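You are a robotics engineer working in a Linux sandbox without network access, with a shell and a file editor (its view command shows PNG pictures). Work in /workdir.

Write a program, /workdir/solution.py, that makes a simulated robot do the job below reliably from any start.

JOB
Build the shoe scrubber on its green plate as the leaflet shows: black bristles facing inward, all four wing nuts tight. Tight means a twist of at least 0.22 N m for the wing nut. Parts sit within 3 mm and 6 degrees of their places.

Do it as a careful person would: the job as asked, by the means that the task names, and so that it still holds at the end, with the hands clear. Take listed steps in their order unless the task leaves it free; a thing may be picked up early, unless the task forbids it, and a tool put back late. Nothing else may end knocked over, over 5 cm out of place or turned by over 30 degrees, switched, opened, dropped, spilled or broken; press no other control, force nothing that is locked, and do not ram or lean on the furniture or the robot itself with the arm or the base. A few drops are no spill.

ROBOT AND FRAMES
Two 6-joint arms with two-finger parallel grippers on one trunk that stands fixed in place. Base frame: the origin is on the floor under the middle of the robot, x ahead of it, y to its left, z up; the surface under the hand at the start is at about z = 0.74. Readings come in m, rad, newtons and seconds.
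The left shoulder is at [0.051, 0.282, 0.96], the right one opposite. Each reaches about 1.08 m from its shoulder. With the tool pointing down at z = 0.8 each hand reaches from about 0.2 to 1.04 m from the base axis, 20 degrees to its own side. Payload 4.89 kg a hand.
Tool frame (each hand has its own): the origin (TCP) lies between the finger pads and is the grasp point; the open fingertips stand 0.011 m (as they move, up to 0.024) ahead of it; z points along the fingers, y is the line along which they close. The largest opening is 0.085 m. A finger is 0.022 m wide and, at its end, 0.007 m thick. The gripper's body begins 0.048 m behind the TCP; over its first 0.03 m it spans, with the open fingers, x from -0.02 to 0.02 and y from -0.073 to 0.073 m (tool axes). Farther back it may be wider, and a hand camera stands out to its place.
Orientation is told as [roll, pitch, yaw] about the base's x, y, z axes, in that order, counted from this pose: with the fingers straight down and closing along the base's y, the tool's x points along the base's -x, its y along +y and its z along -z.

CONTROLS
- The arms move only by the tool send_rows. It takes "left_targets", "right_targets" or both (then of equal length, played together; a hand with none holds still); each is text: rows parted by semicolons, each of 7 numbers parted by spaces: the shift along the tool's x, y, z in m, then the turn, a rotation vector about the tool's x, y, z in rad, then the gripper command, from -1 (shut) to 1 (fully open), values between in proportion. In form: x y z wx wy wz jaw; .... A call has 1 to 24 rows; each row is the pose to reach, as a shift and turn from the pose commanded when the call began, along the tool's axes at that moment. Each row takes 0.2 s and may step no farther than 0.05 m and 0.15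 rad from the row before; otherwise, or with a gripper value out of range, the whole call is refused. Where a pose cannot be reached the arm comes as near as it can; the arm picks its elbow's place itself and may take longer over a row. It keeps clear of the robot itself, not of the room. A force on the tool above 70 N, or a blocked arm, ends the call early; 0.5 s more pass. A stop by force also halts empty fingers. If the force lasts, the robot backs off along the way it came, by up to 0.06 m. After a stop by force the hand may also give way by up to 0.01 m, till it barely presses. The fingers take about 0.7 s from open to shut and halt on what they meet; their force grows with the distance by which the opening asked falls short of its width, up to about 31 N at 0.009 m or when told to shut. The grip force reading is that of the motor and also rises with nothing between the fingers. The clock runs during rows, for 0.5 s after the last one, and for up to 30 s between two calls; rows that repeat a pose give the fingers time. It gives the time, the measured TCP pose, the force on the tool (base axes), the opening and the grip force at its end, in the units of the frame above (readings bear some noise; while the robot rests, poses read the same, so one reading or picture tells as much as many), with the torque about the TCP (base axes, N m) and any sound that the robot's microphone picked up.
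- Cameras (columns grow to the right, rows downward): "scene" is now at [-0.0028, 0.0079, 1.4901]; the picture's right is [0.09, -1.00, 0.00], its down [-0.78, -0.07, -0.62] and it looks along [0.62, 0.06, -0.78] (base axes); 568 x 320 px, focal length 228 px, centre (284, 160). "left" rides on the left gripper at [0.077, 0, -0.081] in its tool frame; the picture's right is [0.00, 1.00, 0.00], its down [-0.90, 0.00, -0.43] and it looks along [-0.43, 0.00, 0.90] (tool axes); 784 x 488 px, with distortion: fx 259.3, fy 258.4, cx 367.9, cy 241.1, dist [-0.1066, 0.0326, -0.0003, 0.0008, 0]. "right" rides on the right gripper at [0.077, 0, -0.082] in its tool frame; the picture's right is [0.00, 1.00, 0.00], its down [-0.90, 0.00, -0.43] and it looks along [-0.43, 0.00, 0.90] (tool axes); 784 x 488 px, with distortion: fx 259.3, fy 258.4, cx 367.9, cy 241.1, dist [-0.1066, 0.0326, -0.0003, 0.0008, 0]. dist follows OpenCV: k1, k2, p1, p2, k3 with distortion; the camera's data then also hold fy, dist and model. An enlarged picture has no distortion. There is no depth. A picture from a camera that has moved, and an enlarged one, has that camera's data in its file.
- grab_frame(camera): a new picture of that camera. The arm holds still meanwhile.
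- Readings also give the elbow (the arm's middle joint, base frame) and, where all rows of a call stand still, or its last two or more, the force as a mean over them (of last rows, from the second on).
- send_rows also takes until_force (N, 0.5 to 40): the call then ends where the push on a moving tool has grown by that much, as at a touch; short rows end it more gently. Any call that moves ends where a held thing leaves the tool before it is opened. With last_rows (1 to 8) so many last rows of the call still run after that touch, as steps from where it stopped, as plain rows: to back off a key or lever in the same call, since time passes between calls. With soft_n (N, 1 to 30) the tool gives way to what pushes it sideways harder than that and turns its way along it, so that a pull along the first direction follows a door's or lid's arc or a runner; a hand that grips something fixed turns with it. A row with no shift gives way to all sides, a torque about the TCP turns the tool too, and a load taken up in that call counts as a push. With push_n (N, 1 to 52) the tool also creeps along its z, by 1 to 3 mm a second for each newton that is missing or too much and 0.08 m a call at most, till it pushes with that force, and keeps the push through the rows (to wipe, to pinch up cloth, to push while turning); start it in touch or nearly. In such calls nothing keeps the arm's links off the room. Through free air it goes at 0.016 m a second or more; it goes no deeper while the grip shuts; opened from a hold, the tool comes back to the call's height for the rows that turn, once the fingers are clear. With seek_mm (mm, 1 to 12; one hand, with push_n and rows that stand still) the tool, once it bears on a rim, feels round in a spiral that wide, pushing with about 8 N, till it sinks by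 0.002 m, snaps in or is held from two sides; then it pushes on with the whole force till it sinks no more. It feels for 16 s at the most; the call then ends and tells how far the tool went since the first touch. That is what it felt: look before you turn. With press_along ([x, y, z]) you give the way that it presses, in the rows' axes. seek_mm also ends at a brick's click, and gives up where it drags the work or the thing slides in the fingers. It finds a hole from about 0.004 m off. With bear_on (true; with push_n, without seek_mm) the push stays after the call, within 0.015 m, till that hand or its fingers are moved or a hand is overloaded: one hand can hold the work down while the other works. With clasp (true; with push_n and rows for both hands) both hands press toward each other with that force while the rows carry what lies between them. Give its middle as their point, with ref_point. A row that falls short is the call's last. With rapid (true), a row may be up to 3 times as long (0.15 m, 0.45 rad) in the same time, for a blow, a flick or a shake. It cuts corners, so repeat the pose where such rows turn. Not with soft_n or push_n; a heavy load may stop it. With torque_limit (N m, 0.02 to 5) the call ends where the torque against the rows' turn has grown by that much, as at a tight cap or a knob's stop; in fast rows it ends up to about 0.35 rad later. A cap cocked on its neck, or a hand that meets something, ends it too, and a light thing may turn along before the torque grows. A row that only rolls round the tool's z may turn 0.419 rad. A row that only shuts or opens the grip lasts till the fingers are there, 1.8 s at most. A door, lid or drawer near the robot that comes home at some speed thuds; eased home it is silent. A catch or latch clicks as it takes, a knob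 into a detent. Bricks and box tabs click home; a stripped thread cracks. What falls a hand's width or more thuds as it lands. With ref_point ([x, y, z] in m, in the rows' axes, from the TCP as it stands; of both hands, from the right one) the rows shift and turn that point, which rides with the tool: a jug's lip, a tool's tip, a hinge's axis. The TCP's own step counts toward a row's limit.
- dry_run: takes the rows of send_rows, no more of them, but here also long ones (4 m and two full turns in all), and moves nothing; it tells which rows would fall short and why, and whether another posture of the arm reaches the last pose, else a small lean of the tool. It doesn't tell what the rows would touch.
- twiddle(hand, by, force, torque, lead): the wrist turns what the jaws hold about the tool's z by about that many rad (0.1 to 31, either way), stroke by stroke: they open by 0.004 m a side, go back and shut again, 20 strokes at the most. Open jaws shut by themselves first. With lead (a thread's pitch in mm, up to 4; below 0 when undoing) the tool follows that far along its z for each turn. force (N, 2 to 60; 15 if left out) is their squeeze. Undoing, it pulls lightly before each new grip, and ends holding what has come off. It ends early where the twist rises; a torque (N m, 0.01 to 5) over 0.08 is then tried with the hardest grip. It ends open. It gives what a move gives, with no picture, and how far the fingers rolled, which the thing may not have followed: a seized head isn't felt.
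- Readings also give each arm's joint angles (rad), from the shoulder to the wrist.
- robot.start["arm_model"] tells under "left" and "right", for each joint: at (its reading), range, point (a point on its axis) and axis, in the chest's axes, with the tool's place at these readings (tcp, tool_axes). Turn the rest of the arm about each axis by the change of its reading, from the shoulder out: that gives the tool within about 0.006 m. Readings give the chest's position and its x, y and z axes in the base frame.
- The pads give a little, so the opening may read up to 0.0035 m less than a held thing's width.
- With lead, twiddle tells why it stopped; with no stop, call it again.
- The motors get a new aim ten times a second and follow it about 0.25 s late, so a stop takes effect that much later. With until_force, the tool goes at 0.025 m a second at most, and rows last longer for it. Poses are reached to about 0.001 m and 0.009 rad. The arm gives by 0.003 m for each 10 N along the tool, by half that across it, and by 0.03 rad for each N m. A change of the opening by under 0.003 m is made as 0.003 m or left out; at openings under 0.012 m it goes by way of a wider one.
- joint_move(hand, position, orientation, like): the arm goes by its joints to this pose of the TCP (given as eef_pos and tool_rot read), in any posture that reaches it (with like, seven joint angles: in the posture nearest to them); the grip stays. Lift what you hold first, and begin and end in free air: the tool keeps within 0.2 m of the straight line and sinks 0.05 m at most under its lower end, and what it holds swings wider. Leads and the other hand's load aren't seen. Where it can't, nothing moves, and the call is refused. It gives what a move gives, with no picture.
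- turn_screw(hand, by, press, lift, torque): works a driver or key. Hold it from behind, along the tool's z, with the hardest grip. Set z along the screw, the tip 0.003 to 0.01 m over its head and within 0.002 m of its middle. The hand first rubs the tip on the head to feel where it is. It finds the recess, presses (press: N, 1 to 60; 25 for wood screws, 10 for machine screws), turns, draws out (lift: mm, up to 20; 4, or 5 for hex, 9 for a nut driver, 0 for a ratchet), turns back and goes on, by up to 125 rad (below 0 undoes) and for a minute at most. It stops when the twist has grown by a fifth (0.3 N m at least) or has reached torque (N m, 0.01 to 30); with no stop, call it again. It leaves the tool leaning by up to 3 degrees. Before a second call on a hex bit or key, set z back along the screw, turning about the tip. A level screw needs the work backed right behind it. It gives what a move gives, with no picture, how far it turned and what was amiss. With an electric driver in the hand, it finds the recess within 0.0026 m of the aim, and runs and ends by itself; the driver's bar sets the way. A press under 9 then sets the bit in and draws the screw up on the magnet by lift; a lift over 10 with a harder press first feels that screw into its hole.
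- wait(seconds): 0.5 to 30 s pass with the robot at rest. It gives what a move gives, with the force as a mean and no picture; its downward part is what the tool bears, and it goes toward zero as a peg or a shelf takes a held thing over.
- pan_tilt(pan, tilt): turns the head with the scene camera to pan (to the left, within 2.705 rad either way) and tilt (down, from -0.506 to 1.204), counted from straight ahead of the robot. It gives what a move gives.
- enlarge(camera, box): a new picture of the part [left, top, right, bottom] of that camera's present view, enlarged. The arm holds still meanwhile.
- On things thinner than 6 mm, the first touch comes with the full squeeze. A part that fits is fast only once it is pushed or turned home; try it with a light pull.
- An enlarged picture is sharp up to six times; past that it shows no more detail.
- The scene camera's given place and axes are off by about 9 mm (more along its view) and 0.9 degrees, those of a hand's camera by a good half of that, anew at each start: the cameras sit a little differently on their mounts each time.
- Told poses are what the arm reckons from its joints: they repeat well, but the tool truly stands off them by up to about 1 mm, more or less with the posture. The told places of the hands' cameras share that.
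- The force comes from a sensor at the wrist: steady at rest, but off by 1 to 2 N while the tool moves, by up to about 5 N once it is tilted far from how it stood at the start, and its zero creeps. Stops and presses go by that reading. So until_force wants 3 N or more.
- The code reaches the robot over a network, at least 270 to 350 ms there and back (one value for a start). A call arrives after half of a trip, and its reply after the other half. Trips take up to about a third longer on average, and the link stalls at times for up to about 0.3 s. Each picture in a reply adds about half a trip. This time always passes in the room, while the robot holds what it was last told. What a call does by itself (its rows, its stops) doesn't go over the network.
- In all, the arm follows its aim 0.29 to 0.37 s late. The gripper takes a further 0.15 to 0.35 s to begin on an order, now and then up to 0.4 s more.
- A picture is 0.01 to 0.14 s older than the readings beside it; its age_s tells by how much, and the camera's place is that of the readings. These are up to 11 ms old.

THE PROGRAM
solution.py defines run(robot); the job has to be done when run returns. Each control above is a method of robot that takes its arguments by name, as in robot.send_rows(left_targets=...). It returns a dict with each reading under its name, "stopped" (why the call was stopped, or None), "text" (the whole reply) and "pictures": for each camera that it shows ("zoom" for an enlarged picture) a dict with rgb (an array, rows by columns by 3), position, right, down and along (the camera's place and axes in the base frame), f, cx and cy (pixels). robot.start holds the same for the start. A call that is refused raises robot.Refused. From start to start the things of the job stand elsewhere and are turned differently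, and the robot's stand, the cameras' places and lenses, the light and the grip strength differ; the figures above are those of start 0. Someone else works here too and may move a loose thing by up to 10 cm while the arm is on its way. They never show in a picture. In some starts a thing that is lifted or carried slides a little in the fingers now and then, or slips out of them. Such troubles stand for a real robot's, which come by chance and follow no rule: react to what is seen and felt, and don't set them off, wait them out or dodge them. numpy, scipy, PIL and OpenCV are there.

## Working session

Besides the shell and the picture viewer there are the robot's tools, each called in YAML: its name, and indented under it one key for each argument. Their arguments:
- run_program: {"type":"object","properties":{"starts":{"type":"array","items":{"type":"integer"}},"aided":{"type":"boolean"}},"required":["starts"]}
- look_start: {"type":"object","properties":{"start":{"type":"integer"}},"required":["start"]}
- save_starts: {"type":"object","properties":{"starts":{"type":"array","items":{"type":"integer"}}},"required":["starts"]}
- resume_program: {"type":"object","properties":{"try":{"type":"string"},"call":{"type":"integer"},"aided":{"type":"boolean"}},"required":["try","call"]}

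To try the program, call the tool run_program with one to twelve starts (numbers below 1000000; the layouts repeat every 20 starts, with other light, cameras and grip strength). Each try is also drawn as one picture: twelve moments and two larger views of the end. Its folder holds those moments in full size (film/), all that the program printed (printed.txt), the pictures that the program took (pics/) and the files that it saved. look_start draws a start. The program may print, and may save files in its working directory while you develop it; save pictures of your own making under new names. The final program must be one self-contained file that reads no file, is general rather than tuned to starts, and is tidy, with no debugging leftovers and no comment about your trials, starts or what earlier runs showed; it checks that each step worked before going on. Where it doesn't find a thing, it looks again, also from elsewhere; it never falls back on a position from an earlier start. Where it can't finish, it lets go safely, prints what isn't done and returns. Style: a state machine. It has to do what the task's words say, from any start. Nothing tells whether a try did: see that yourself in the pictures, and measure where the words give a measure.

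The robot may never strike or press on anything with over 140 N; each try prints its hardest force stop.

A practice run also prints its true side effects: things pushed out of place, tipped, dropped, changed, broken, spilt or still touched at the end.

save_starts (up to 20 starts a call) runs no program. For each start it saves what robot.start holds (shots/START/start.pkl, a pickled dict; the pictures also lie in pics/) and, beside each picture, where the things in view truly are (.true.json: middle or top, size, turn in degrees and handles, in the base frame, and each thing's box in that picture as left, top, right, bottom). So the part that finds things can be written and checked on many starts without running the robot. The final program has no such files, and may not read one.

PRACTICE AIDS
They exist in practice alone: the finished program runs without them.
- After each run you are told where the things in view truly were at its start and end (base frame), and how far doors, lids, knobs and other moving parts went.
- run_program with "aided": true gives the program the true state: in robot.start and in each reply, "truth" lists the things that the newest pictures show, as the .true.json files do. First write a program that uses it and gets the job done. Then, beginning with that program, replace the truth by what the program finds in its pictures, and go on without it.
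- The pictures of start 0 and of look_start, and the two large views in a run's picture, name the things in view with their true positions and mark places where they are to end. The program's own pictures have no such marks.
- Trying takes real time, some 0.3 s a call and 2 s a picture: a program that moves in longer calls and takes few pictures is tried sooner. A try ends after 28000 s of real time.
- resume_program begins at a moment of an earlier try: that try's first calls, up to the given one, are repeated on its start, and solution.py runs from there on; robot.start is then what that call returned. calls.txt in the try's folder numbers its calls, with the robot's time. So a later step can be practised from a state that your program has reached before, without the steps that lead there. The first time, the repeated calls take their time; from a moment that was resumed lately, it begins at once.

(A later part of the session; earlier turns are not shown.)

```bash
cd /workdir; cat dev/p5_job.py
```

```text
# ---------------------------------------------------------------- the job

CALIBRATION_VIEWS = [(0, -0.15, 0), (0, -0.15, 1.4), (-0.4, -0.1, 0), (0, -0.55, 0), (0, -0.15, -1.4), (0.25, -0.25, 0)]
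SURVEY_VIEWS = [(-0.38, 0.12), (-0.11, 0.12), (-0.11, 0.36), (-0.38, 0.36)]
SURVEY_NUDGES = [(0, 0), (-0.05, 0.05), (0.06, -0.04), (0.02, 0.1)]
SEARCH_ORDER = ('side brush', 'red brush', 'wing nut', 'sleeve', 'scraper bar')
SEAT_NUDGES = np.array([(0, 0, 0), (0, 0, 0), (1.3, 0, 0), (-1.3, 0, 0), (0, 1.3, 0), (0, -1.3, 0)]) * MM
# How far above its seat a part may seem to stop and still be down; a nut stops where its thread begins.
PROUD = {'red brush': 0.0035, 'scraper bar': 0.006, 'sleeve': 0.006, 'side brush': 0.006, 'wing nut': 0.0105}
TIGHT = 0.42        # N m at the wrist: the twist asked for, the thread's drag and a margin
NOTHING = 1.5 * MM      # shut jaws that read less hold nothing
MOST_TROUBLES, MOST_PICKS, MOST_STROKES = 30, 70, 24


class Job:
    """The state machine: each state is a method that returns the next one, or None at the end."""

    def __init__(self, robot):
        self.robot = robot
        self.arms = [Arm(robot, 'left'), Arm(robot, 'right')]
        self.head = Camera(robot, 'scene')
        self.steps = leaflet_steps()
        self.seats = [seat for step in self.steps for seat in step]
        self.bench = self.plate = self.overview = None
        self.arm = self.thing = self.grip = self.lean = self.seat = self.goal = None
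        self.uncalibrated = list(self.arms)
        self.surveys = self.troubles = self.picks = 0
        self.put_aside = self.stale = False
        self.chance = np.random.default_rng(0)

    def run(self):
        state = self.locate
        while state:
            try:
                state = state()
            except (Trouble, self.robot.Refused) as trouble:
                print('%s: %s' % (state.__name__, trouble))
                self.troubles += 1
                state = self.recover if self.troubles < MOST_TROUBLES + 4 else self.finish

    # ------------------------------------------------------------ what is known

    @property
    def spent(self):
        return self.troubles >= MOST_TROUBLES or self.picks >= MOST_PICKS

    @property
    def open_seats(self):
        """The empty seats of the leaflet's first unfinished step."""
        return next((seats for step in self.steps if (seats := [seat for seat in step if not seat.thing])), [])

    @property
    def built(self):
        return [seat.thing for seat in self.seats if seat.thing]

    @property
    def loose(self):
        return [thing for thing in self.bench.things if thing.kind in GRIPS and thing not in self.built]

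    def others(self, thing):
        return [other for other in self.bench.things if other is not thing]

    def seat_of(self, thing, proud=0.0025):
        return next((seat for seat in self.open_seats if seat.takes(thing, self.plate.pose, proud)), None)

    def build_in(self, thing, seat):
        thing.pose = min(seat.poses(self.plate.pose), key=lambda home: gap(home, thing.pose)[1])
        seat.thing = thing
        print('%s built in' % thing.kind)

    def move_plate(self, pose):
        change = pose @ inverse(self.plate.pose)
        for thing in [self.plate, *self.built]:
            thing.pose = change @ thing.pose

    def measure_held(self, arm):
        """Finds how the part sits in the hand; tells whether the picture made that clear."""
        shape, pose, axes = arm.held.shape, arm.pose @ arm.in_hand, arm.pose @ shift(arm.grip.point)
        shot = arm.shoot(apply(pose, shape.corners), 0.012)
        shot.screens.pop()
        sway = (0.03, 0.1, 0.02)
        best, share = fit(shape, pose, [shot], (0.001, 0.0005, 0.004, *sway), axes)
        if share < 0.7:
            for down, along, swing in grid([0, 0.005, 0.01, 0.015, 0.02], [0, 0.006, -0.006], [0, 0.12, -0.12]):
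                start = shift(along * axes[:3, 0] - down * Z) @ about(axes[:3, 3], swing * axes[:3, 1]) @ pose
                found = fit(shape, start, [shot], (0.003, 0.0005, 0.004, *sway), axes)
                best, share = found if found[1] > share + 0.03 else (best, share)
        risen = (best @ inverse(pose) @ axes - axes)[2, 3]
        if risen > -0.002:      # it has not slid down, so its depth is better known from the pick
            best = fit(shape, shift(-risen * Z) @ best, [shot], (0.001, 0.0005, 0.0003, *sway), axes)[0]
        if share > 0.45:
            arm.in_hand = inverse(arm.pose) @ best
        return share > 0.45

    # ------------------------------------------------------------ plans

    def outlets(self, arm, kind):
        """Where a hand can take a part of this kind: (price, state, poses of the part), the cheapest first."""
        shape, seats = SHAPES[kind], [seat for seat in self.open_seats if seat.kind == kind]
        found = [(0, self.insert, [pose for seat in seats for pose in seat.poses(self.plate.pose)])]
        places = self.bench.free_places(3)
        if kind not in SMALL:
            middle = shift(*places[0][:2], TABLE + 0.17) @ turn(arm.side * PI / 4 * X)
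            found.append((26, self.hand_over, [middle @ same for same in ALIKE[kind]]))
        for k, rest in enumerate(RESTS[kind]):
            yaws = np.arange(12) * PI / 6 if k == 0 else np.array([0, PI]) + PI / 2 * (kind in SMALL)
            poses = np.array([resting(kind, turn(yaw * Z) @ rest, place, TABLE) for place in places for yaw in yaws])
            found.append((60 + 8 * k if k else 24, self.set_down, poses[self.bench.bare_under(shape, poses)]))
        return sorted((outlet for outlet in found if len(outlet[2]) and (outlet[1] == self.set_down or not self.put_aside)),
                      key=lambda outlet: outlet[0])

    def onward(self, arm, kind, grip, in_hand, outlets, limit=np.inf):
        """The cheapest way on for a part in this grip: price, state and the part's pose."""
        best = limit, None, None
        for price, state, poses in outlets:
            if price < best[0] and state != (self.hand_over if grip in GRIPS[kind] else self.insert):
                prices = price + self.bench.rate(arm, np.array(poses) @ inverse(in_hand), grip.width, slack=0.002)
                best = (prices.min(), state, poses[prices.argmin()]) if prices.min() < best[0] else best
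        return best if best[1] else (np.inf, None, None)

    def best_pick(self, thing):
        """The cheapest way to take up a part and bring it on: price, arm, grip, the part's like pose and a lean.

        The more often the part has given trouble, the more readily a dearer way is tried.
        """
        kind, options = thing.kind, []
        leans = [0] if kind in SMALL else [0, 0.15, -0.15, 0.3, -0.3]
        ways = [(same, lean) for same in ALIKE[kind] for lean in leans]
        for grip in GRIPS[kind] + ([] if self.seat_of(thing, PROUD[kind]) else SPARE_GRIPS[kind]):
            tilted = {lean: grip.pose @ about(grip.point, lean * X) for lean in leans}
            poses = np.array([thing.pose @ same @ tilted[lean] for same, lean in ways])
            for arm in self.arms:
                prices = (self.bench.rate(arm, poses, grip.width, thing) + [50 * abs(lean) for _, lean in ways]
                          + self.chance.uniform(0, 4 * thing.failures))
                options.append((grip.price + prices.min(), arm, grip, *ways[prices.argmin()]))
        outlets = {arm: self.outlets(arm, kind) for arm in self.arms}
        best = (np.inf,)
        for price, arm, grip, same, lean in sorted(options, key=lambda option: option[0]):
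            if price < best[0]:
                price += self.onward(arm, kind, grip, inverse(grip.pose), outlets[arm], best[0] - price)[0]
                best = (price, arm, grip, thing.pose @ same, lean) if price < best[0] else best
        return best

    # ------------------------------------------------------------ states: getting to know the bench

    def locate(self):
        """Finds the plate and the room with the head's camera."""
        for arm in self.arms:
            arm.line(arm.park)
        for pan in (0, 0.5, -0.5):
            self.robot.pan_tilt(pan=pan + 0.03 * self.troubles, tilt=0.9)
            self.overview = Shot(self.robot.grab_frame(camera='scene')['pictures']['scene'], self.head)
            patch = green_patch(self.overview, TABLE + PLATE_TOP * MM)
            if patch and 0.17 < patch[1].min() and patch[1].max() < 0.33:
                self.plate = Thing('plate', shift(*patch[0], TABLE) @ turn(patch[2] * Z))
                self.head.learn_table(self.overview, self.plate.pose)
                self.bench = Bench(self.arms, Room([self.overview], self.plate.pose), self.plate)
                self.uncalibrated = list(self.arms)
                return self.calibrate
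        raise Trouble('the green plate is not in sight')

    def calibrate(self):
        """Finds a hand camera's true place from six views of the plate, and ties its frame to the plate."""
        arm, shots, plate = self.uncalibrated[0], [], self.plate.pose
        arm.camera.fix, arm.camera.bias = np.eye(4), np.eye(4)
        arm.set_jaws(0)
        fingers, tool = arm.shoot(apply(arm.pose, SEAM), 0.022), arm.pose
        for roll, pitch, yaw in CALIBRATION_VIEWS:
            rotation = turn((roll * arm.side, pitch, 0)) @ turn(yaw * arm.side * Z) @ DOWN
            if not self.bench.view_from(arm, plate[:3, 3] + 0.04 * Z, 0.29, rotation, 0.12):
                continue
            if not shots:
                plate = rough_plate(arm.shoot(plate[:3, 3] + grid([-0.15, 0.15], [-0.15, 0.15], [0]), 0))
            shots.append(arm.shoot(apply(plate, MARKS), 0.018))
        plate, misfit = calibrate(arm.camera, shots, plate, fingers, tool) if len(shots) > 3 else (plate, np.inf)
        if misfit > 0.7 * MM:
            raise Trouble('the views of the plate do not agree')
        if arm is self.arms[0]:
            self.head.bias = shift(*(plate[:2, 3] - self.plate.pose[:2, 3]), 0) @ self.head.bias
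            self.plate.pose = frame(plate[:3, :3], (*plate[:2, 3], TABLE))
        if np.linalg.norm((self.plate.pose - plate)[:2, 3]) > 0.005:
            raise Trouble('the hands see the plate in different places')
        arm.camera.bias = shift((self.plate.pose - plate)[:3, 3])
        self.uncalibrated.pop(0)
        return self.calibrate if self.uncalibrated else self.survey

    def survey(self):
        """Looks over the whole table, each time from other places, and finds what is not yet built in."""
        bench, shots = self.bench, []
        nudge = SURVEY_NUDGES[self.surveys % len(SURVEY_NUDGES)]
        self.surveys += 1
        for arm in self.arms:
            for ahead, aside in np.add(SURVEY_VIEWS, nudge):
                target = np.array([bench.room.foot + ahead, self.plate.pose[1, 3] + arm.side * aside, TABLE])
                if bench.view_from(arm, target, 0.4, DOWN, 0.12):
                    shots.append(arm.shoot(target + grid([-0.17, 0.19], [-0.22, 0.22], [0]), 0))
                    if arm.camera.table_colour is None:
                        arm.camera.learn_table(shots[-1], self.plate.pose)
        if self.surveys == 1:
            bench.room = Room([*shots, self.overview], self.plate.pose)
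        self.find_plate(shots)
        self.find_parts(shots)
        bench.shunned, self.stale, self.thing = [], False, None
        return self.choose

    def find_plate(self, shots):
        doubt = (0.002, 0.002, 1e-5, 1e-5, 1e-5, 0.01)
        pose, share = fit(self.plate.shape, self.plate.pose, shots, doubt, screens=screens_of(self.built))
        if share < 0.4:
            plates = find_boards('plate', shots)
            if not plates:
                raise Trouble('the plate is not to be seen')
            pose = min((plates[0].pose @ same for same in HALF_TURNS), key=lambda new: gap(new, pose)[1])
        self.move_plate(pose)

    def find_parts(self, shots):
        """Keeps the parts that are still where they were, and looks for the rest."""
        known = [self.plate, *find_boards('tray', shots), *self.built]
        known += [thing for thing in self.loose if not thing.doubted and still_there(thing, shots, self.others(thing))]
        for seat in self.open_seats if self.picks else ():
            known += find_on_posts(seat, self.plate.pose, shots, known)
        for kind in SEARCH_ORDER:
            wanted = sum(seat.kind == kind for seat in self.seats) - sum(thing.kind == kind for thing in known)
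            known += find(kind, shots, known, self.bench.room.holds, wanted) if wanted > 0 else []
        self.bench.things = known

    # ------------------------------------------------------------ states: fetching a part

    def choose(self):
        """Takes on the part for the leaflet's next step that is easiest to get at."""
        if not self.open_seats or self.spent:
            return self.finish
        if self.stale:
            return self.survey
        kind, self.put_aside = self.open_seats[0].kind, False
        things = [thing for thing in self.loose if thing.kind == kind]
        plans = [(self.best_pick(thing), thing) for thing in ([self.thing] if self.thing in things else things)]
        plan, self.thing = min(plans, key=lambda pair: pair[0][0] + 10 * pair[1].failures, default=((np.inf,), None))
        if np.isinf(plan[0]):
            raise Trouble('no %s is %s' % (kind, 'in reach' if things else 'in sight'))
        self.arm = plan[1]
        return self.inspect

    def inspect(self):
        """Looks at the part closely from two sides, and plans the grip."""
        arm, thing, shots = self.arm, self.thing, []
        for yaw in (-0.8, 0.8):
            if self.bench.view_from(arm, thing.middle, 0.17 + thing.shape.radius, turn(yaw * Z) @ DOWN, 0.4):
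                shots.append(arm.shoot(thing.corners, 0.03))
        pose, quality = examine(thing, shots, self.others(thing))
        if quality < 0.5:
            thing.doubted = True
            raise Trouble('the %s is not where it was' % thing.kind)
        thing.pose = pose
        if thing.kind != 'wing nut' and self.seat_of(thing):
            self.build_in(thing, self.seat_of(thing))
            return self.choose
        plan = self.best_pick(thing)
        if np.isinf(plan[0]):
            raise Trouble('there is no room to grip the %s' % thing.kind)
        self.arm, self.grip, thing.pose, self.lean = plan[1:]
        return self.pick

    def pick(self):
        """Checks from just above that the part is still there, then takes it."""
        arm, thing, grip, bench = self.arm, self.thing, self.grip, self.bench
        self.picks += 1
        hold = grip.pose @ about(grip.point, self.lean * X)
        up = upward(thing.pose @ hold)
        above = shift(0.05 * up) @ thing.pose @ hold
        opening = bench.opening_for(thing.pose @ hold, grip.width + 0.02 * abs(self.lean), thing)
        wide = np.isfinite(bench.hand_price(above[None], FULL_OPENING, 0, None)[0])
        arm.set_jaws(FULL_OPENING if wide else opening)
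        bench.travel(arm, above)
        pose, quality = settle(thing.kind, thing.pose, [arm.shoot(thing.corners, 0.01)],
                               screens_of(self.others(thing)), (0.0015, 0.0015, 0.0004, 0.01, 0.01, 0.02))
        if quality < 0.45 or gap(pose, thing.pose)[0] > 0.004:
            raise Trouble('the %s has moved' % thing.kind)
        thing.pose, tool = pose, pose @ hold
        arm.set_jaws(opening)
        if arm.feel(shift(0.04 * up) @ tool, tool) and (arm.pose - tool)[2, 3] > 0.002:
            raise Trouble('the fingers met something on the way to the %s' % thing.kind)
        self.take(arm, thing, grip)
        bench.things.remove(thing)
        self.seat = self.seat_of(thing, PROUD[thing.kind])
        if self.seat and grip in GRIPS['wing nut']:
            return self.tighten
        if arm.feel(shift(0.015 * Z) @ arm.aim, force=12):
            raise Trouble('the %s does not come up' % thing.kind)
        return self.carry

    def take(self, arm, thing, grip):
        """Shuts the jaws on a part, which centres it and turns it flat to the pads."""
        arm.set_jaws(0)
        if not max(grip.width - 0.005, 0.4 * grip.width) < arm.width < grip.width + 0.003:
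            arm.set_jaws(grip.width + SLACKS[-2])
            raise Trouble('the jaws did not shut on the %s as they should' % thing.kind)
        off = apply(inverse(arm.pose) @ thing.pose @ grip.pose, grip.point) - grip.point
        arm.held, arm.grip, arm.in_hand = thing, grip, shift(off * (1, 0, 1)) @ inverse(grip.pose)

    def carry(self):
        """Decides where the part in the hand goes."""
        arm, kind = self.arm, self.arm.held.kind
        _, state, self.goal = self.onward(arm, kind, arm.grip, arm.in_hand, self.outlets(arm, kind))
        if not state:
            self.bench.shunned += self.bench.free_places(3)
            raise Trouble('there is no place for the %s' % kind)
        return state

    def release(self, arm):
        """Counts the part in the hand among the things on the table again."""
        arm.held.pose = arm.pose @ arm.in_hand
        self.bench.things.append(arm.held)
        arm.held = None

    def let_go(self, arm):
        """Opens the jaws as far as there is room and draws the hand up."""
        arm.set_jaws(self.bench.opening_for(arm.pose, arm.grip.width))
        self.release(arm)
        arm.line(shift(0.04 * upward(arm.pose)) @ arm.aim)

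    def set_down(self):
        """Puts the part on the bare table, to be taken anew."""
        arm = self.arm
        self.bench.shunned.append(self.goal[:3, 3])
        self.bench.travel(arm, overhead(arm, self.goal @ inverse(arm.in_hand)))
        doubt = 0.008 if self.measure_held(arm) else 0.03
        tool = self.goal @ inverse(arm.in_hand)
        arm.line(at_height(tool, arm.aim[2, 3] - 0.01))
        if not arm.feel(shift(-0.012 * Z) @ tool) or (arm.pose - tool)[2, 3] > doubt or arm.width < NOTHING:
            raise Trouble('the %s did not meet the table' % arm.held.kind)
        self.bench.shunned.pop()
        self.let_go(arm)
        return self.choose

    def hand_over(self):
        """The other hand takes a tipped part by its upright grip."""
        giver, thing, bench = self.arm, self.arm.held, self.bench
        taker = bench.other(giver)
        bench.travel(giver, self.goal @ inverse(giver.in_hand))
        self.measure_held(giver)
        thing.pose, outlets = giver.pose @ giver.in_hand, self.outlets(taker, thing.kind)
        options = [(grip.price + bench.rate(taker, (pose @ grip.pose)[None], grip.width)[0]
                    + self.onward(taker, thing.kind, grip, inverse(grip.pose), outlets)[0], grip, pose)
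                   for grip in GRIPS[thing.kind] for pose in [thing.pose @ same for same in ALIKE[thing.kind]]
                   if np.linalg.norm(apply(pose @ grip.pose, grip.point) - apply(giver.pose, giver.grip.point)) > 0.07]
        price, grip, thing.pose = min(options, key=lambda option: option[0], default=(np.inf, None, thing.pose))
        if np.isinf(price):
            raise Trouble('the other hand cannot take the %s' % thing.kind)
        bench.travel(taker, thing.pose @ grip.pose @ shift(-0.06 * Z), alone=False)
        taker.set_jaws(FULL_OPENING)
        thing.pose, quality = settle(thing.kind, thing.pose, [taker.shoot(thing.corners, 0.01)],
                                     [(gripper_outline(round(giver.width / MM)), giver.pose)], (0.0015,) * 3 + (0.02,) * 3)
        if quality < 0.4:
            raise Trouble('the other hand does not see the %s' % thing.kind)
        taker.set_jaws(grip.width + SLACKS[0])
        if taker.feel(thing.pose @ grip.pose @ shift(-0.04 * Z), thing.pose @ grip.pose):
            raise Trouble('the other hand met something')
        self.take(taker, thing, grip)
        giver.held, self.arm = None, taker
        giver.set_jaws(giver.grip.width + SLACKS[0])
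        giver.line(giver.aim @ shift(-0.06 * Z))
        bench.park(giver)
        return self.carry

    # ------------------------------------------------------------ states: building in

    def sight(self, arm):
        """From just over the seat, measures the part in the hand and the plate with the same camera."""
        plate, goal = self.plate, self.goal
        inward = goal[:3, 1] * np.copysign(0.03, goal[:3, 1] @ (plate.pose - goal)[:3, 3])
        self.bench.travel(arm, overhead(arm, shift(inward * (arm.held.kind not in SMALL)) @ goal @ inverse(arm.in_hand)))
        if not self.measure_held(arm):
            raise Trouble('the %s is not made out in the hand' % arm.held.kind)
        wide, screens = arm.shoot(plate.corners), screens_of(self.built)
        pose, share = fit(plate.shape, plate.pose, [wide], (0.002, 0.002, 0.0005, 1e-5, 1e-5, 0.01), screens=screens)
        if share < 0.35:
            raise Trouble('the plate is not where it was')
        posts = apply(pose, MARKS)
        away = np.linalg.norm((posts - (goal if arm.held.kind in SMALL else wide.pose)[:3, 3])[:, :2], axis=1)
        post = posts[np.argmin(away + ~wide.sees(posts + 0.2 * MM * Z, screens))]
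        pose, _ = fit(plate.shape, pose, [arm.shoot([post, post - 0.012 * Z], 0.008)],
                      (0.0007, 0.0007, 0.0001, 1e-5, 1e-5, 1e-5), screens=screens, reaches=(1, 0.7, 0.5, 0.3, 0.3))
        self.goal = pose @ inverse(plate.pose) @ goal
        self.move_plate(frame(pose[:3, :3], (*pose[:2, 3], TABLE)))

    def insert(self):
        """Lowers the part over its pins or studs, by feel; where it sticks, lifts it and tries a little aside."""
        arm, kind = self.arm, self.arm.held.kind
        self.seat = seat = min(self.open_seats, key=lambda seat: gap(self.plate.pose @ seat.pose, self.goal)[0])
        for nudge in SEAT_NUDGES:
            self.sight(arm)
            tool = self.goal @ inverse(arm.in_hand) @ shift(nudge)
            if self.bench.ease(arm, tool[None])[0] < 0:
                break
            arm.line(overhead(arm, tool))
            for force in (4, 8):
                touched = arm.feel(shift(-0.004 * Z) @ tool, force=force)
                left = (arm.pose - tool)[2, 3]
                if not PROUD[kind] < left < seat.drop - 0.004 or arm.width < NOTHING:
                    break
            down = touched and left < PROUD[kind]
            if down and kind == 'wing nut' and arm.width > NOTHING:
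                return self.tighten
            if down or arm.width < NOTHING or arm.feel(overhead(arm, arm.aim), force=10):
                self.let_go(arm)
                return self.verify
        raise Trouble('the %s does not go home' % kind)

    def tighten(self):
        """Runs the nut down by half turns of the wrist, then turns it in small steps till it is tight."""
        arm = self.arm
        floor = (self.plate.pose @ self.seat.pose @ inverse(arm.in_hand))[2, 3]
        axis, zero = arm.pose[:2, 3], arm.torque[2]
        self.release(arm)
        for _ in range(MOST_STROKES):
            if arm.spin > 0.5:
                height = max(floor, arm.pose[2, 3])
                arm.set_jaws(0.05)
                arm.roll(-PI, 0.4)
                arm.aim, zero = arm.pose, arm.torque[2]
                arm.send([frame(arm.aim[:3, :3], (*axis, height))] * 2, [0.05, 0])
                if not 0.012 < arm.width < 0.024:
                    raise Trouble('the jaws have lost the wing nut')
            start = arm.pose
            stopped = arm.roll(PI / 2 - arm.spin, 0.25, push_n=4, torque_limit=0.15)
            axis = (start + arm.pose)[:2, 3] / 2
            for _ in range(10 if stopped else 0):
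                arm.roll(0.08, 0.05)
                if arm.torque[2] - zero > TIGHT:
                    self.thing.pose = frame((arm.pose @ arm.in_hand)[:3, :3], (self.plate.pose @ self.seat.pose)[:3, 3])
                    arm.set_jaws(0.05)
                    arm.aim = arm.pose
                    arm.line(shift(0.04 * Z) @ arm.aim)
                    return self.verify
        raise Trouble('the wing nut does not come tight')

    def verify(self):
        """Checks in a picture that the part sits as the leaflet shows."""
        arm, thing, shots = self.arm, self.thing, []
        spins = ALL_TURNS[:12] if thing.kind == 'wing nut' else ALL_TURNS[:1]
        for yaw in (0.8, -0.8):
            if self.bench.view_from(arm, thing.middle, 0.19 + thing.shape.radius, turn(yaw * Z) @ DOWN, 0.4):
                shots.append(arm.shoot(thing.corners, 0.03))
            pose, quality = max((settle(thing.kind, thing.pose @ spin, shots, screens_of(self.others(thing)),
                                        (0.002, 0.002, 0.002, 0.03, 0.03, 0.1)) for spin in spins),
                                key=lambda pair: pair[1])
            if quality > 0.45 and self.seat.takes(Thing(thing.kind, pose), self.plate.pose):
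                thing.pose = pose
                self.build_in(thing, self.seat)
                return self.choose
        raise Trouble('the %s is not home' % thing.kind)

    # ------------------------------------------------------------ states: trouble and the end

    def recover(self):
        """Brings the hands clear by feel, puts aside what they hold, and has everything looked at anew."""
        if self.uncalibrated:
            return self.finish if self.spent else self.locate
        self.stale = self.put_aside = True
        if self.thing:
            self.thing.failures += 1
        for arm in sorted(self.arms, key=lambda arm: bool(arm.held)):
            if arm.width < NOTHING:
                arm.held = None
            if not arm.held and gap(arm.pose, arm.park)[0] > 0.02:
                if arm.opening == 0:
                    arm.set_jaws(arm.width + SLACKS[-2])
                arm.feel(arm.aim @ shift(-0.03 * Z), force=10)
            if arm.feel(overhead(arm, arm.aim), force=12) and arm.held:
                self.let_go(arm)
        return self.carry if self.arm and self.arm.held else self.choose

    def finish(self):
        """Lets go of anything still held, takes the hands away and tells how far the job has come."""
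        for arm in self.arms:
            with suppress(Trouble, self.robot.Refused):
                if arm.held:
                    arm.feel(shift((TABLE - arm.aim[2, 3]) * Z) @ arm.aim)
                    self.let_go(arm)
                if self.bench:
                    self.bench.park(arm)
        missing = [seat.kind for seat in self.seats if not seat.thing]
        print('Not done: ' + ', '.join(missing) if missing else 'The shoe scrubber is built.')


def run(robot):
    Job(robot).run()
```

```bash
cd /workdir; cat dev/p3_arm.py dev/p4_plan.py dev/p4b_bench.py
```

```text
# ---------------------------------------------------------------- arms

FULL_OPENING = 0.0852
LINK_RADII = np.array([0.055, 0.055, 0.055, 0.045, 0.045, 0.07])


class Arm:
    """One arm with its gripper and camera."""

    def __init__(self, robot, name):
        self.robot, self.name = robot, name
        self.side = 1 if name == 'left' else -1
        self.reading = robot.start
        self.camera = Camera(robot, name)
        self.aim, self.opening = self.pose, FULL_OPENING
        self.held = self.grip = self.in_hand = None
        self.park = shift(0.28, 0.41 * self.side, 1.1) @ DOWN
        self.mount = inverse(self.pose) @ told_pose(robot.start['pictures'][name])
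        self.measure_links(robot.start['arm_model'][name], robot.start['chest position'])

    def measure_links(self, model, chest):
        point, axis = np.array(model['point']), np.array(model['axis'])
        wrist = point[5] + axis[5] * ((point[6] - point[5]) @ axis[5])
        self.base = point[0] + chest
        self.upper = np.linalg.norm(np.cross(point[3] - point[1], axis[1]))
        self.fore = np.linalg.norm(np.cross(point[4] - point[3], axis[1]))
        self.knuckle = abs((wrist - point[4]) @ axis[5])
        self.offset = (wrist - point[0]) @ axis[1]
        self.tool = np.linalg.norm(model['tcp'] - wrist)
        self.limits = np.array(model['range'])[[0, 1, 3, 4, 5, 6]]

    @property
    def pose(self):
        tilt = Rotation.from_euler('xyz', self.reading[self.name + '_tool_rot']).as_matrix()
        return self.camera.bias @ frame(tilt, self.reading[self.name + '_eef_pos']) @ DOWN

    @property
    def width(self):
        return self.reading[self.name + '_width']

    @property
    def force(self):
        return np.array(self.reading[self.name + '_ft_force'])

    @property
    def torque(self):
        return np.array(self.reading[self.name + '_torque'])

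    @property
    def spin(self):
        """How far the wrist is rolled about the tool's z."""
        return -self.side * self.reading[self.name + '_joint angles'][6]

    def solve(self, poses):
        """Joint angles for a stack of poses, their room to the limits, and points along the arm."""
        place, tool_x, tool_z = poses[:, :3, 3], poses[:, :3, 0], poses[:, :3, 2]
        wrist = place - self.tool * tool_z
        out = wrist - self.base
        away = np.maximum(np.hypot(out[:, 0], out[:, 1]), abs(self.offset) + 1e-6)
        heading = np.arctan2(out[:, 1], out[:, 0]) - np.arcsin(self.offset / away)
        ahead = np.c_[np.cos(heading), np.sin(heading), np.zeros(len(poses))]
        across = np.cross(Z, ahead)
        link = unit(np.cross(tool_z, across))
        end = out - self.knuckle * link
        far, high = np.sum(end * ahead, 1), end[:, 2]
        cosine = (far ** 2 + high ** 2 - self.upper ** 2 - self.fore ** 2) / (2 * self.upper * self.fore)
        elbow = np.arccos(np.clip(cosine, -1, 1))
        shoulder = np.arctan2(far, high) - np.arctan2(self.fore * np.sin(elbow),
                                                      self.upper + self.fore * np.cos(elbow))
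        pitch = shoulder + elbow + PI / 2 - np.arctan2(np.sum(link * ahead, 1), link[:, 2])
        swing = PI / 2 + np.arcsin(np.clip(self.side * np.sum(tool_z * across, 1), -1, 1))
        roll = -self.side * np.arctan2(np.sum(np.cross(-link, tool_x) * tool_z, 1), np.sum(-link * tool_x, 1))
        joints = np.c_[-self.side * heading, shoulder, elbow, pitch, swing, roll]
        room = np.minimum(joints - self.limits[:, 0], self.limits[:, 1] - joints)
        room[:, 2] = np.minimum(elbow - 0.25, self.limits[2, 1] - elbow)
        room[:, 4] = 1.25 - np.abs(swing - PI / 2)
        first = wrist - self.knuckle * link
        bend = self.base + self.upper * (np.sin(shoulder)[:, None] * ahead + np.cos(shoulder)[:, None] * Z)
        second = first - self.offset * across
        points = np.stack([wrist, first, second, (3 * second + bend) / 4, (second + bend) / 2, bend], 1)
        return joints, room.min(1), points

    def attitude(self, joints):
        """The tool's rotation at these joint angles."""
        pan, shoulder, elbow, pitch, swing, roll = joints
        return (turn(-self.side * pan * Z) @ turn((shoulder + elbow - pitch) * Y)
                @ turn(self.side * (swing - PI / 2) * X) @ DOWN @ turn(-self.side * roll * Z))[:3, :3]

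    def between(self, start, goal, step=0.035):
        """Poses along a straight line; the wrist turns the way that its joints allow."""
        first, last = self.solve(np.array([start, goal]))[0]
        way = goal[:3, 3] - start[:3, 3]
        swing = np.abs(last - first)[[0, 4, 5]].sum() + abs((last - first) @ [0, 1, 1, -1, 0, 0])
        count = int(max(np.linalg.norm(way) / step, swing / 0.13 if gap(start, goal)[1] > 0.13 else 0)) + 1
        return [frame(self.attitude(first + (last - first) * k), start[:3, 3] + way * k)
                for k in np.arange(1, count) / count] + [goal]

    def rows(self, poses, openings):
        back, rows = inverse(self.aim), [np.zeros(7)]
        for pose, opening in zip(poses, openings):
            row = np.r_[twist(back @ pose), 2 * opening / FULL_OPENING - 1]
            if row[3:6] @ rows[-1][3:6] < -4:
                row[3:6] -= 2 * PI * unit(row[3:6])
            rows.append(row)
        return '; '.join(' '.join('%.5f' % v for v in row) for row in rows[1:])

    def send(self, poses, openings=None, **options):
        """Plays the poses; returns why the robot stopped early, or None."""
        openings = [self.opening] * len(poses) if openings is None else openings
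        for k in range(0, len(poses), 24):
            rows = self.rows(poses[k:k + 24], openings[k:k + 24])
            self.reading = self.robot.send_rows(**{self.name + '_targets': rows}, **options)
            self.aim, self.opening = poses[k:k + 24][-1], openings[k:k + 24][-1]
            miss = twist(inverse(self.aim) @ self.pose)
            if self.reading['stopped'] or np.linalg.norm(miss[:3]) > 0.006 or np.linalg.norm(miss[3:]) > 0.04:
                self.aim = self.pose
                return self.reading['stopped'] or 'the arm fell short'
            self.aim = self.aim @ untwist(0.4 * miss)       # a stop leaves the commanded pose a little unsure
        return None

    def follow(self, poses):
        """Goes through poses that should all be in free air."""
        stop = self.send(poses)
        if stop:
            raise Trouble(stop)

    def line(self, goal):
        self.follow(self.between(self.aim, goal))

    def feel(self, *goals, force=4):
        """Creeps through the goals; tells whether the hand met something first."""
        poses = [pose for a, b in zip((self.aim, *goals), goals) for pose in self.between(a, b, 0.005)]
        return self.send(poses, until_force=force) is not None

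    def roll(self, angle, step, **options):
        """Turns the wrist about the tool's z; tells whether it was stopped."""
        angles = np.linspace(0, angle, int(abs(angle) / step) + 2)[1:]
        return self.send([self.aim @ turn(a * Z) for a in angles], **options) is not None

    def set_jaws(self, opening):
        self.send([self.aim], [min(opening, FULL_OPENING)])

    def shoot(self, points, margin=0.006):
        """An enlarged picture that takes in these points; the fingers and what they hold screen part of it."""
        shot = self.camera.enlarge(self.pose @ self.mount, points, margin)
        shot.screens = [(gripper_outline(round(self.width / MM)), self.pose)]
        shot.screens += [(self.held.shape, self.pose @ self.in_hand)] if self.held else []
        return shot

    def viewpoint(self, target, distance, rotation, lean):
        """The tool pose whose camera sees the target clear of the fingers, from this distance."""
        way = rotation[:3, :3] @ (-np.sin(lean), 0, np.cos(lean))
        return frame(rotation[:3, :3], target - distance * way - rotation[:3, :3] @ self.mount[:3, 3])


# ---------------------------------------------------------------- room to move

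def run_of(flags, axis, inside):
    """The ends of the stretch round a point of the axis in which the flags are mostly set."""
    gaps = axis[np.convolve(~flags, np.ones(3), 'same') > 2]
    return max(gaps[gaps < inside], default=axis[0]) + 0.006, min(gaps[gaps > inside], default=axis[-1]) - 0.006


class Room:
    """The table's edges, the walls on its left and behind it, and the leaflet that leans back under a shelf."""

    def __init__(self, shots, plate):
        x, y = plate[:2, 3]
        table, paper, board, green = np.nan_to_num(top_view(shots, ('table', 'paper', 'board', 'green'), TABLE))
        near, aside = np.abs(MAP_X - x + 0.12) < 0.14, np.abs(MAP_Y - y)
        self.right, self.left = run_of(table[near].mean(0) > 0.2, MAP_Y, y)
        self.front = run_of((table + green)[:, aside < 0.15].mean(1) > 0.3, MAP_X, x - 0.2)[0]
        self.back = run_of(table[:, (aside > 0.33) & (aside < 0.53)].mean(1) > 0.15, MAP_X, x)[1]
        self.foot = run_of(paper[:, aside < 0.12].mean(1) < 0.3, MAP_X, x)[1]
        self.leaflet = run_of(table[np.abs(MAP_X - self.foot - 0.025) < 0.015].mean(0) < 0.5, MAP_Y, y)
        if self.left - self.right < 0.8 or self.back - self.front < 0.5 or self.foot > self.back:
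            raise Trouble('the table and the leaflet are not made out')

    def holds(self, place):
        """Whether a part can lie here."""
        x, y = place[:2]
        return (self.front + 0.01 < x < self.back - 0.03 and self.right + 0.01 < y < self.left - 0.02
                and (x < self.foot or not self.leaflet[0] < y < self.leaflet[1]))

    def clears(self, points, radius):
        """Whether balls round the points (along the last but one axis) all keep off walls, shelf and leaflet."""
        x, y, z = np.moveaxis(points, -1, 0)
        beside = (y + radius < self.leaflet[0]) | (y - radius > self.leaflet[1]) | (z - radius > TABLE + 0.28)
        return np.all((y + radius < self.left - 0.005) & (x + radius < self.back)
                      & ((z + radius < TABLE + 0.6) | (x + radius < self.foot))
                      & (beside | (x + 1.2 * radius < self.foot + 0.6 * (z - TABLE))), -1)


class Terrain:
    """The heights of the things on the table, on a millimetre grid, grown sideways by several margins."""
    ORIGIN, SIZE = np.array([0.1, -0.75]), np.array([1150, 1550])
    PRICES = np.array([np.inf, 6, 3, 1.5, 0.5, 0])      # for no room, and for 0, 2, 4, 8 and 16 mm

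    def __init__(self, things):
        top = np.full(self.SIZE, TABLE, np.float32)
        for thing in things:
            low, high = (self.cells(ends) for ends in (thing.corners.min(0), thing.corners.max(0) + MM))
            places = grid(*map(np.arange, low, high), [0]) * MM + np.r_[self.ORIGIN + MM / 2, 0]
            patch = top[low[0]:high[0], low[1]:high[1]]
            patch[:] = np.maximum(patch, top_of([thing], places).reshape(patch.shape))
        self.levels = [top]
        for steps in (1, 1, 2, 4):
            self.levels.append(cv2.dilate(self.levels[-1], cv2.getStructuringElement(cv2.MORPH_ELLIPSE, (5, 5)),
                                          iterations=steps))

    def cells(self, points):
        return np.clip(((points[..., :2] - self.ORIGIN) / MM).astype(int), 0, self.SIZE - 1)

    def headroom(self, points):
        """For each margin, the least height of the points (along the last but one axis) over the things."""
        cells = self.cells(points) @ (self.SIZE[1], 1)
        return np.array([np.min(points[..., 2] - level.ravel()[cells], -1) for level in self.levels])

    def free_radius(self, places, room):
        """How far the places are from things and from the table's edges."""
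        away = cv2.distanceTransform(np.uint8(self.levels[0] < TABLE + MM), cv2.DIST_L2, 3) * MM
        cells, x, y = self.cells(places), places[..., 0], places[..., 1]
        return np.min([away[cells[..., 0], cells[..., 1]], x - room.front, room.foot - x,
                       room.left - 0.15 - y, y - room.right], 0)


@lru_cache(maxsize=None)
def hand_points(opening, width):
    """Points on the fingers, both as they open and as they grip (whole mm), and on the rest of the hand."""
    fingers = [prism.edges(3 * MM)[:, :3] for size in {opening, width} for prism in gripper(size)[0]]
    body = [rows[:, :3] for prism in gripper(opening)[1] for rows in (prism.edges(0.014), prism.faces(0.014))]
    return np.vstack(fingers), np.vstack(body)


def carried(poses, points):
    """The points as each of a stack of poses carries them."""
    return np.float32(points) @ np.float32(poses[:, :3, :3]).transpose(0, 2, 1) + np.float32(poses[:, None, :3, 3])


# ---------------------------------------------------------------- grips and seats

class Grip:
    """A tool pose in a part's frame: the pads meet the part at a point that lies depth behind their tips."""

    def __init__(self, flip, point, width, price=0.0, pitch=0.0, side=np.eye(4), depth=6, aside=0):
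        self.width, self.price = width * MM, price + abs(aside) / 20
        self.point = np.array([aside * MM, 0, fingertip(self.width) - depth * MM])
        self.pose = shift(np.array(point) * MM) @ side @ DOWN @ turn(pitch * Y) @ flip @ shift(-self.point)


HALF_TURNS = [np.eye(4), turn(PI * Z)]
ALL_TURNS = [turn(a * Z) for a in np.arange(24) * PI / 12]
PITCHES = [(flip, a) for flip in HALF_TURNS for a in (0, 0.3, -0.3, 0.55, -0.55)]
ROUND = [(flip, a) for flip in HALF_TURNS for a in np.radians(np.arange(-175, 180, 10))]
GRIPS = {
    'red brush': [Grip(f, (x, 0, 13 + 10 * abs(a)), 32, abs(x) / 15 + 6 * abs(a), a)
                  for x in (0, 25, -25) for f, a in PITCHES],
    'scraper bar': [Grip(f, (x, 0, 20), 4, abs(x) / 50 + 6 * abs(a), a) for x in (0, 25, -25) for f, a in PITCHES],
    'side brush': [Grip(f, (x, 13.4, 14), 52.8, abs(x) / 15 + 6 * abs(a), a) for x in (0, 25, -25) for f, a in PITCHES],
    'sleeve': [Grip(f, (0, 0, 20), 19, 6 * abs(a), a) for f, a in PITCHES[:5]],
    'wing nut': [Grip(np.eye(4), (0, 0, 9), 15.4)],
}
# Grips that only serve to turn a part upright or to get it out of a tight spot.
SPARE_GRIPS = {
    'red brush': [Grip(f, (x, 0, 20), 40, 3 * abs(a), a, turn(PI / 2 * X)) for x in (52, -52) for f, a in PITCHES],
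    'scraper bar': [Grip(f, (x, -3, 2), 4, 3 * abs(a), a, turn(PI / 2 * X)) for x in (63, -63) for f, a in PITCHES],
    'side brush': [Grip(f, (x, y, 15), 30, 3 * abs(a), a, turn(b * X))
                   for x in (55, -55) for f, a in PITCHES for y, b in ((0, PI / 2), (6, -PI / 2))],
    'sleeve': [Grip(f, (0, 0, 18), 19, 0, a, aside=d) for f, a in ROUND[9:27] for d in (0, 5, -5)]
    + [Grip(f, (0, y, 15), 30, 1 + y / 5, 0, turn(-PI / 2 * X)) for f in HALF_TURNS for y in (0, 7)],
    'wing nut': [Grip(f, (0, 0, 15), 38.6, 5 - depth, a, turn(PI / 2 * Z), depth, d)
                 for f, a in ROUND[:36] for depth, d in ((5, 0), (5, 5.5), (5, -5.5), (3, 0), (3, 5), (3, -5))],
}
ALIKE = {       # the turns that leave a part looking the same
    'red brush': HALF_TURNS, 'scraper bar': HALF_TURNS, 'wing nut': HALF_TURNS,
    'side brush': [np.eye(4), about((0, 0, 0.015), PI * Y)],
    'sleeve': [a @ b for a in ALL_TURNS for b in (np.eye(4), about((0, 0, 0.015), PI * Y))],
}


class Seat:
    """A part's place on the plate, and the height of the pins or studs that it goes over."""

    def __init__(self, kind, x, y, z, yaw=0.0, entry=STUD_TOP):
        self.kind, self.pose = kind, shift(np.array([x, y, z]) * MM) @ turn(yaw * Z)
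        self.drop = (entry - z) * MM
        self.thing = None

    def poses(self, plate):
        turns = ALL_TURNS if self.kind in SMALL else ALIKE[self.kind]
        return [plate @ self.pose @ same for same in turns]

    def takes(self, thing, plate, proud=0.0025):
        """Whether the thing sits here as the leaflet shows, or no more than so much higher."""
        local = [inverse(plate @ self.pose) @ thing.pose @ same for same in ALIKE[self.kind]]
        return thing.kind == self.kind and any(
            np.hypot(*pose[:2, 3]) < 0.003 and -0.003 < pose[2, 3] < proud and pose[2, 2] > np.cos(0.1)
            and (self.kind in SMALL or pose[0, 0] > np.cos(0.05)) for pose in local)


def leaflet_steps():
    return [[Seat('red brush', 0, 0, PLATE_TOP, PI / 2, PIN_TOP)],
            [Seat('red brush', x, 0, PLATE_TOP, PI / 2, PIN_TOP) for x in (-50, 50)],
            [Seat('scraper bar', 0, y, COLLAR_TOP) for y in (-83, 83)],
            [Seat('sleeve', x, y, 22) for x, y in STUDS],
            [Seat('side brush', x, 0, 52, np.sign(x) * PI / 2) for x in (-93, 93)],
            [Seat('wing nut', x, y, 82) for x, y in STUDS]]


# ---------------------------------------------------------------- getting about

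HAND_BALLS = np.array([(0, 0, -0.01, 0.04), (0, 0, -0.08, 0.07), (0.08, 0, -0.1, 0.03), (0, 0, -0.19, 0.05)])
SLACKS = np.array([20, 14, 10, 7, 5]) * MM      # how much wider than a part the jaws may open
LEAST_OPENING = 0.013
OVER_ALL = TABLE + (STUD_TOP + 25) * MM      # hand and load pass over everything from this height up


def upward(tool):
    """The way up that lies in the plane of the pads."""
    return unit(Z - tool[2, 1] * tool[:3, 1])


def at_height(pose, least):
    return shift(max(0, least - pose[2, 3]) * Z) @ pose


def load_of(arm):
    """Points on what the hand holds, in the tool's frame."""
    return apply(arm.in_hand, arm.held.shape.corners) if arm.held else np.zeros((0, 3))


def overhead(arm, pose):
    """The pose, raised if need be till hand and load are over all things."""
    size = round(arm.width / MM)
    lowest = apply(pose, np.vstack([*hand_points(size, size), load_of(arm)]))[:, 2].min()
    return shift(max(0, OVER_ALL - lowest) * Z) @ pose


class Bench:
    """What is known of the things on the table, and how the arms get about over them."""

    def __init__(self, arms, room, plate):
        self.arms, self.room, self.plate = arms, room, plate
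        self.things, self.shunned = [plate], []
        self.mapped = None, None

    def other(self, arm):
        return self.arms[arm is self.arms[0]]

    def terrain(self, but=None):
        things = [thing for thing in self.things if thing is not but]
        key = [thing.pose.tobytes() for thing in things]
        if key != self.mapped[0]:
            self.mapped = key, Terrain(things)
        return self.mapped[1]

    def ease(self, arm, poses):
        """The joints' room to their limits; none where hand or arm would meet the room, the studs or the other arm."""
        _, ease, links = arm.solve(poses)
        balls = np.concatenate([links, carried(poses, HAND_BALLS[:, :3])], 1)
        other = self.other(arm)
        parked = np.vstack([other.solve(other.park[None])[2][0], apply(other.park, HAND_BALLS[:, :3])])
        over_plate = np.linalg.norm(links[..., :2] - self.plate.pose[:2, 3], axis=2) < 0.22
        free = (self.room.clears(balls, np.r_[LINK_RADII, HAND_BALLS[:, 3]])
                & np.all(links[..., 2] - LINK_RADII > TABLE + np.where(over_plate, 0.11, 0.065), 1)
                & (np.linalg.norm(balls[:, :, None] - parked, axis=3).min((1, 2)) > 0.18))
        return np.where(free, ease, -1)

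    def hand_price(self, poses, width, slack, but):
        """The price of how near the fingers and the rest of the hand come to the things."""
        opening = np.clip(width + slack, LEAST_OPENING, FULL_OPENING)
        fingers, body = (self.terrain(but).headroom(carried(poses, points))
                         for points in hand_points(round(opening / MM), round(width / MM)))
        return (Terrain.PRICES[np.sum(fingers > 0.7 * MM, 0)] + 3 * np.exp(-np.abs(fingers[0]) / 0.002)
                + Terrain.PRICES[[0, 0, 0, 1, 3, 5]][np.sum(body > 0.005, 0)] + 3 * np.exp(-np.abs(body[0]) / 0.008))

    def rate(self, arm, poses, width=FULL_OPENING, but=None, slack=SLACKS[-1]):
        """A price for each tool pose: low where arm and hand have room, infinite where they can't go."""
        prices = np.full(len(poses), np.inf)
        kept = np.flatnonzero(poses[:, 2, 2] < -np.cos(1.0))
        if len(kept):
            raised = poses[kept]
            raised[:, 2, 3] = np.maximum(raised[:, 2, 3], TABLE + 0.17)
            ease = np.minimum(self.ease(arm, poses[kept]), self.ease(arm, raised))
            kept, ease = kept[ease > 0.04], ease[ease > 0.04]
        if len(kept):
            poses = poses[kept]
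            prices[kept] = (0.3 / ease + 0.2 * np.abs(arm.solve(poses)[0][:, 5]) + 3 * (1 + poses[:, 2, 2])
                            + 5 * np.abs(poses[:, 2, 1]) + 6 * np.maximum(0, -arm.side * poses[:, 1, 3])
                            + self.hand_price(poses, width, slack, but))
        return prices

    def opening_for(self, pose, width, but=None):
        """The widest opening round a part for which the neighbours leave room."""
        prices = np.array([self.hand_price(pose[None], width, slack, but)[0] for slack in SLACKS])
        best = np.argmin(np.minimum(prices, 99) + 0.035 / SLACKS)
        return np.clip(width + SLACKS[best if np.isfinite(prices[best]) else -1], LEAST_OPENING, FULL_OPENING)

    def crossing(self, arm, stops):
        """Poses over all things from above the first stop to above the last; None if the arm can't take them."""
        def through(poses):
            return np.array([poses[0]] + [pose for a, b in zip(poses, poses[1:]) if sum(gap(a, b)) > 1e-4
                                          for pose in arm.between(a, b)])
        floor = max(overhead(arm, frame(pose[:3, :3]))[2, 3] for pose in through(stops))
        poses = through([at_height(stop, floor) for stop in stops])
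        if np.all(self.ease(arm, poses[1:]) > 0) and self.room.clears(carried(poses[1:], load_of(arm)), 0.005).all():
            return list(poses)
        return None

    def travel(self, arm, goal, alone=True):
        """Goes up, across and, by feel, down to the goal; the other arm makes way first."""
        if alone:
            self.park(self.other(arm))
        start, middle = arm.aim, (self.plate.pose[0, 3] - 0.2, 0.15 * arm.side, TABLE + 0.2)
        for stops in ([], [frame(goal[:3, :3], start[:3, 3])], [frame(start[:3, :3], goal[:3, 3])],
                      [frame(start[:3, :3], middle), frame(goal[:3, :3], middle)]):
            poses = self.crossing(arm, [start, *stops, goal])
            if poses:
                break
        else:
            raise Trouble('there is no free way for the %s arm' % arm.name)
        low = overhead(arm, goal)
        arm.follow(arm.between(start, poses[0]) + poses[1:] + arm.between(poses[-1], low))
        if low[2, 3] > goal[2, 3] + MM and arm.feel(goal, force=6):
            raise Trouble('the %s hand met something on its way down' % arm.name)

    def park(self, arm):
        if gap(arm.pose, arm.park)[0] > 0.02:
            self.travel(arm, arm.park, alone=False)

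    def view_from(self, arm, target, distance, rotation, lean):
        """Brings the hand's camera to look at a target, as nearly as asked as the arm can; tells if it could."""
        changes = grid([0, -0.15, -0.3, -0.5, 0.15], [0, 0.15, -0.15, 0.3, -0.3], [0, 0.4, -0.4], [0, 0.05])
        poses = np.array([arm.viewpoint(target, distance + back, turn((roll, pitch, 0)) @ turn(yaw * Z) @ rotation, lean)
                          for pitch, roll, yaw, back in changes])
        prices = self.rate(arm, poses) + np.abs(changes) @ (12, 14, 6, 40)
        if np.isinf(prices.min()):
            return False
        self.travel(arm, poses[prices.argmin()])
        if not arm.held and arm.opening < FULL_OPENING:
            arm.set_jaws(FULL_OPENING)
        return True

    def free_places(self, count):
        """Bare places in front of the plate, the roomiest and most central first."""
        wanted = self.plate.pose[:3, 3] * (1, 0.7, 1) - 0.23 * X
        places = wanted + grid(np.arange(-0.12, 0.1, 0.02), np.arange(-0.3, 0.31, 0.02), [0])
        merit = (np.minimum(self.terrain().free_radius(places, self.room), 0.125)
                 - 0.15 * np.linalg.norm(places - wanted, axis=1))
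        chosen = list(self.shunned)
        for _ in range(count):
            taken = sum(np.linalg.norm((places - place)[:, :2], axis=1) < 0.05 for place in chosen)
            chosen.append(places[np.argmax(merit - taken)])
        return chosen[-count:]

    def bare_under(self, shape, poses):
        """For which poses of a part there is bare table under it and round it."""
        points = carried(poses, shape.edges[::3, :3])
        points[..., 2] = TABLE + MM
        return (self.terrain().headroom(points)[-1] > 0) & (points[..., 0].min(1) > self.room.front + 0.02)
```

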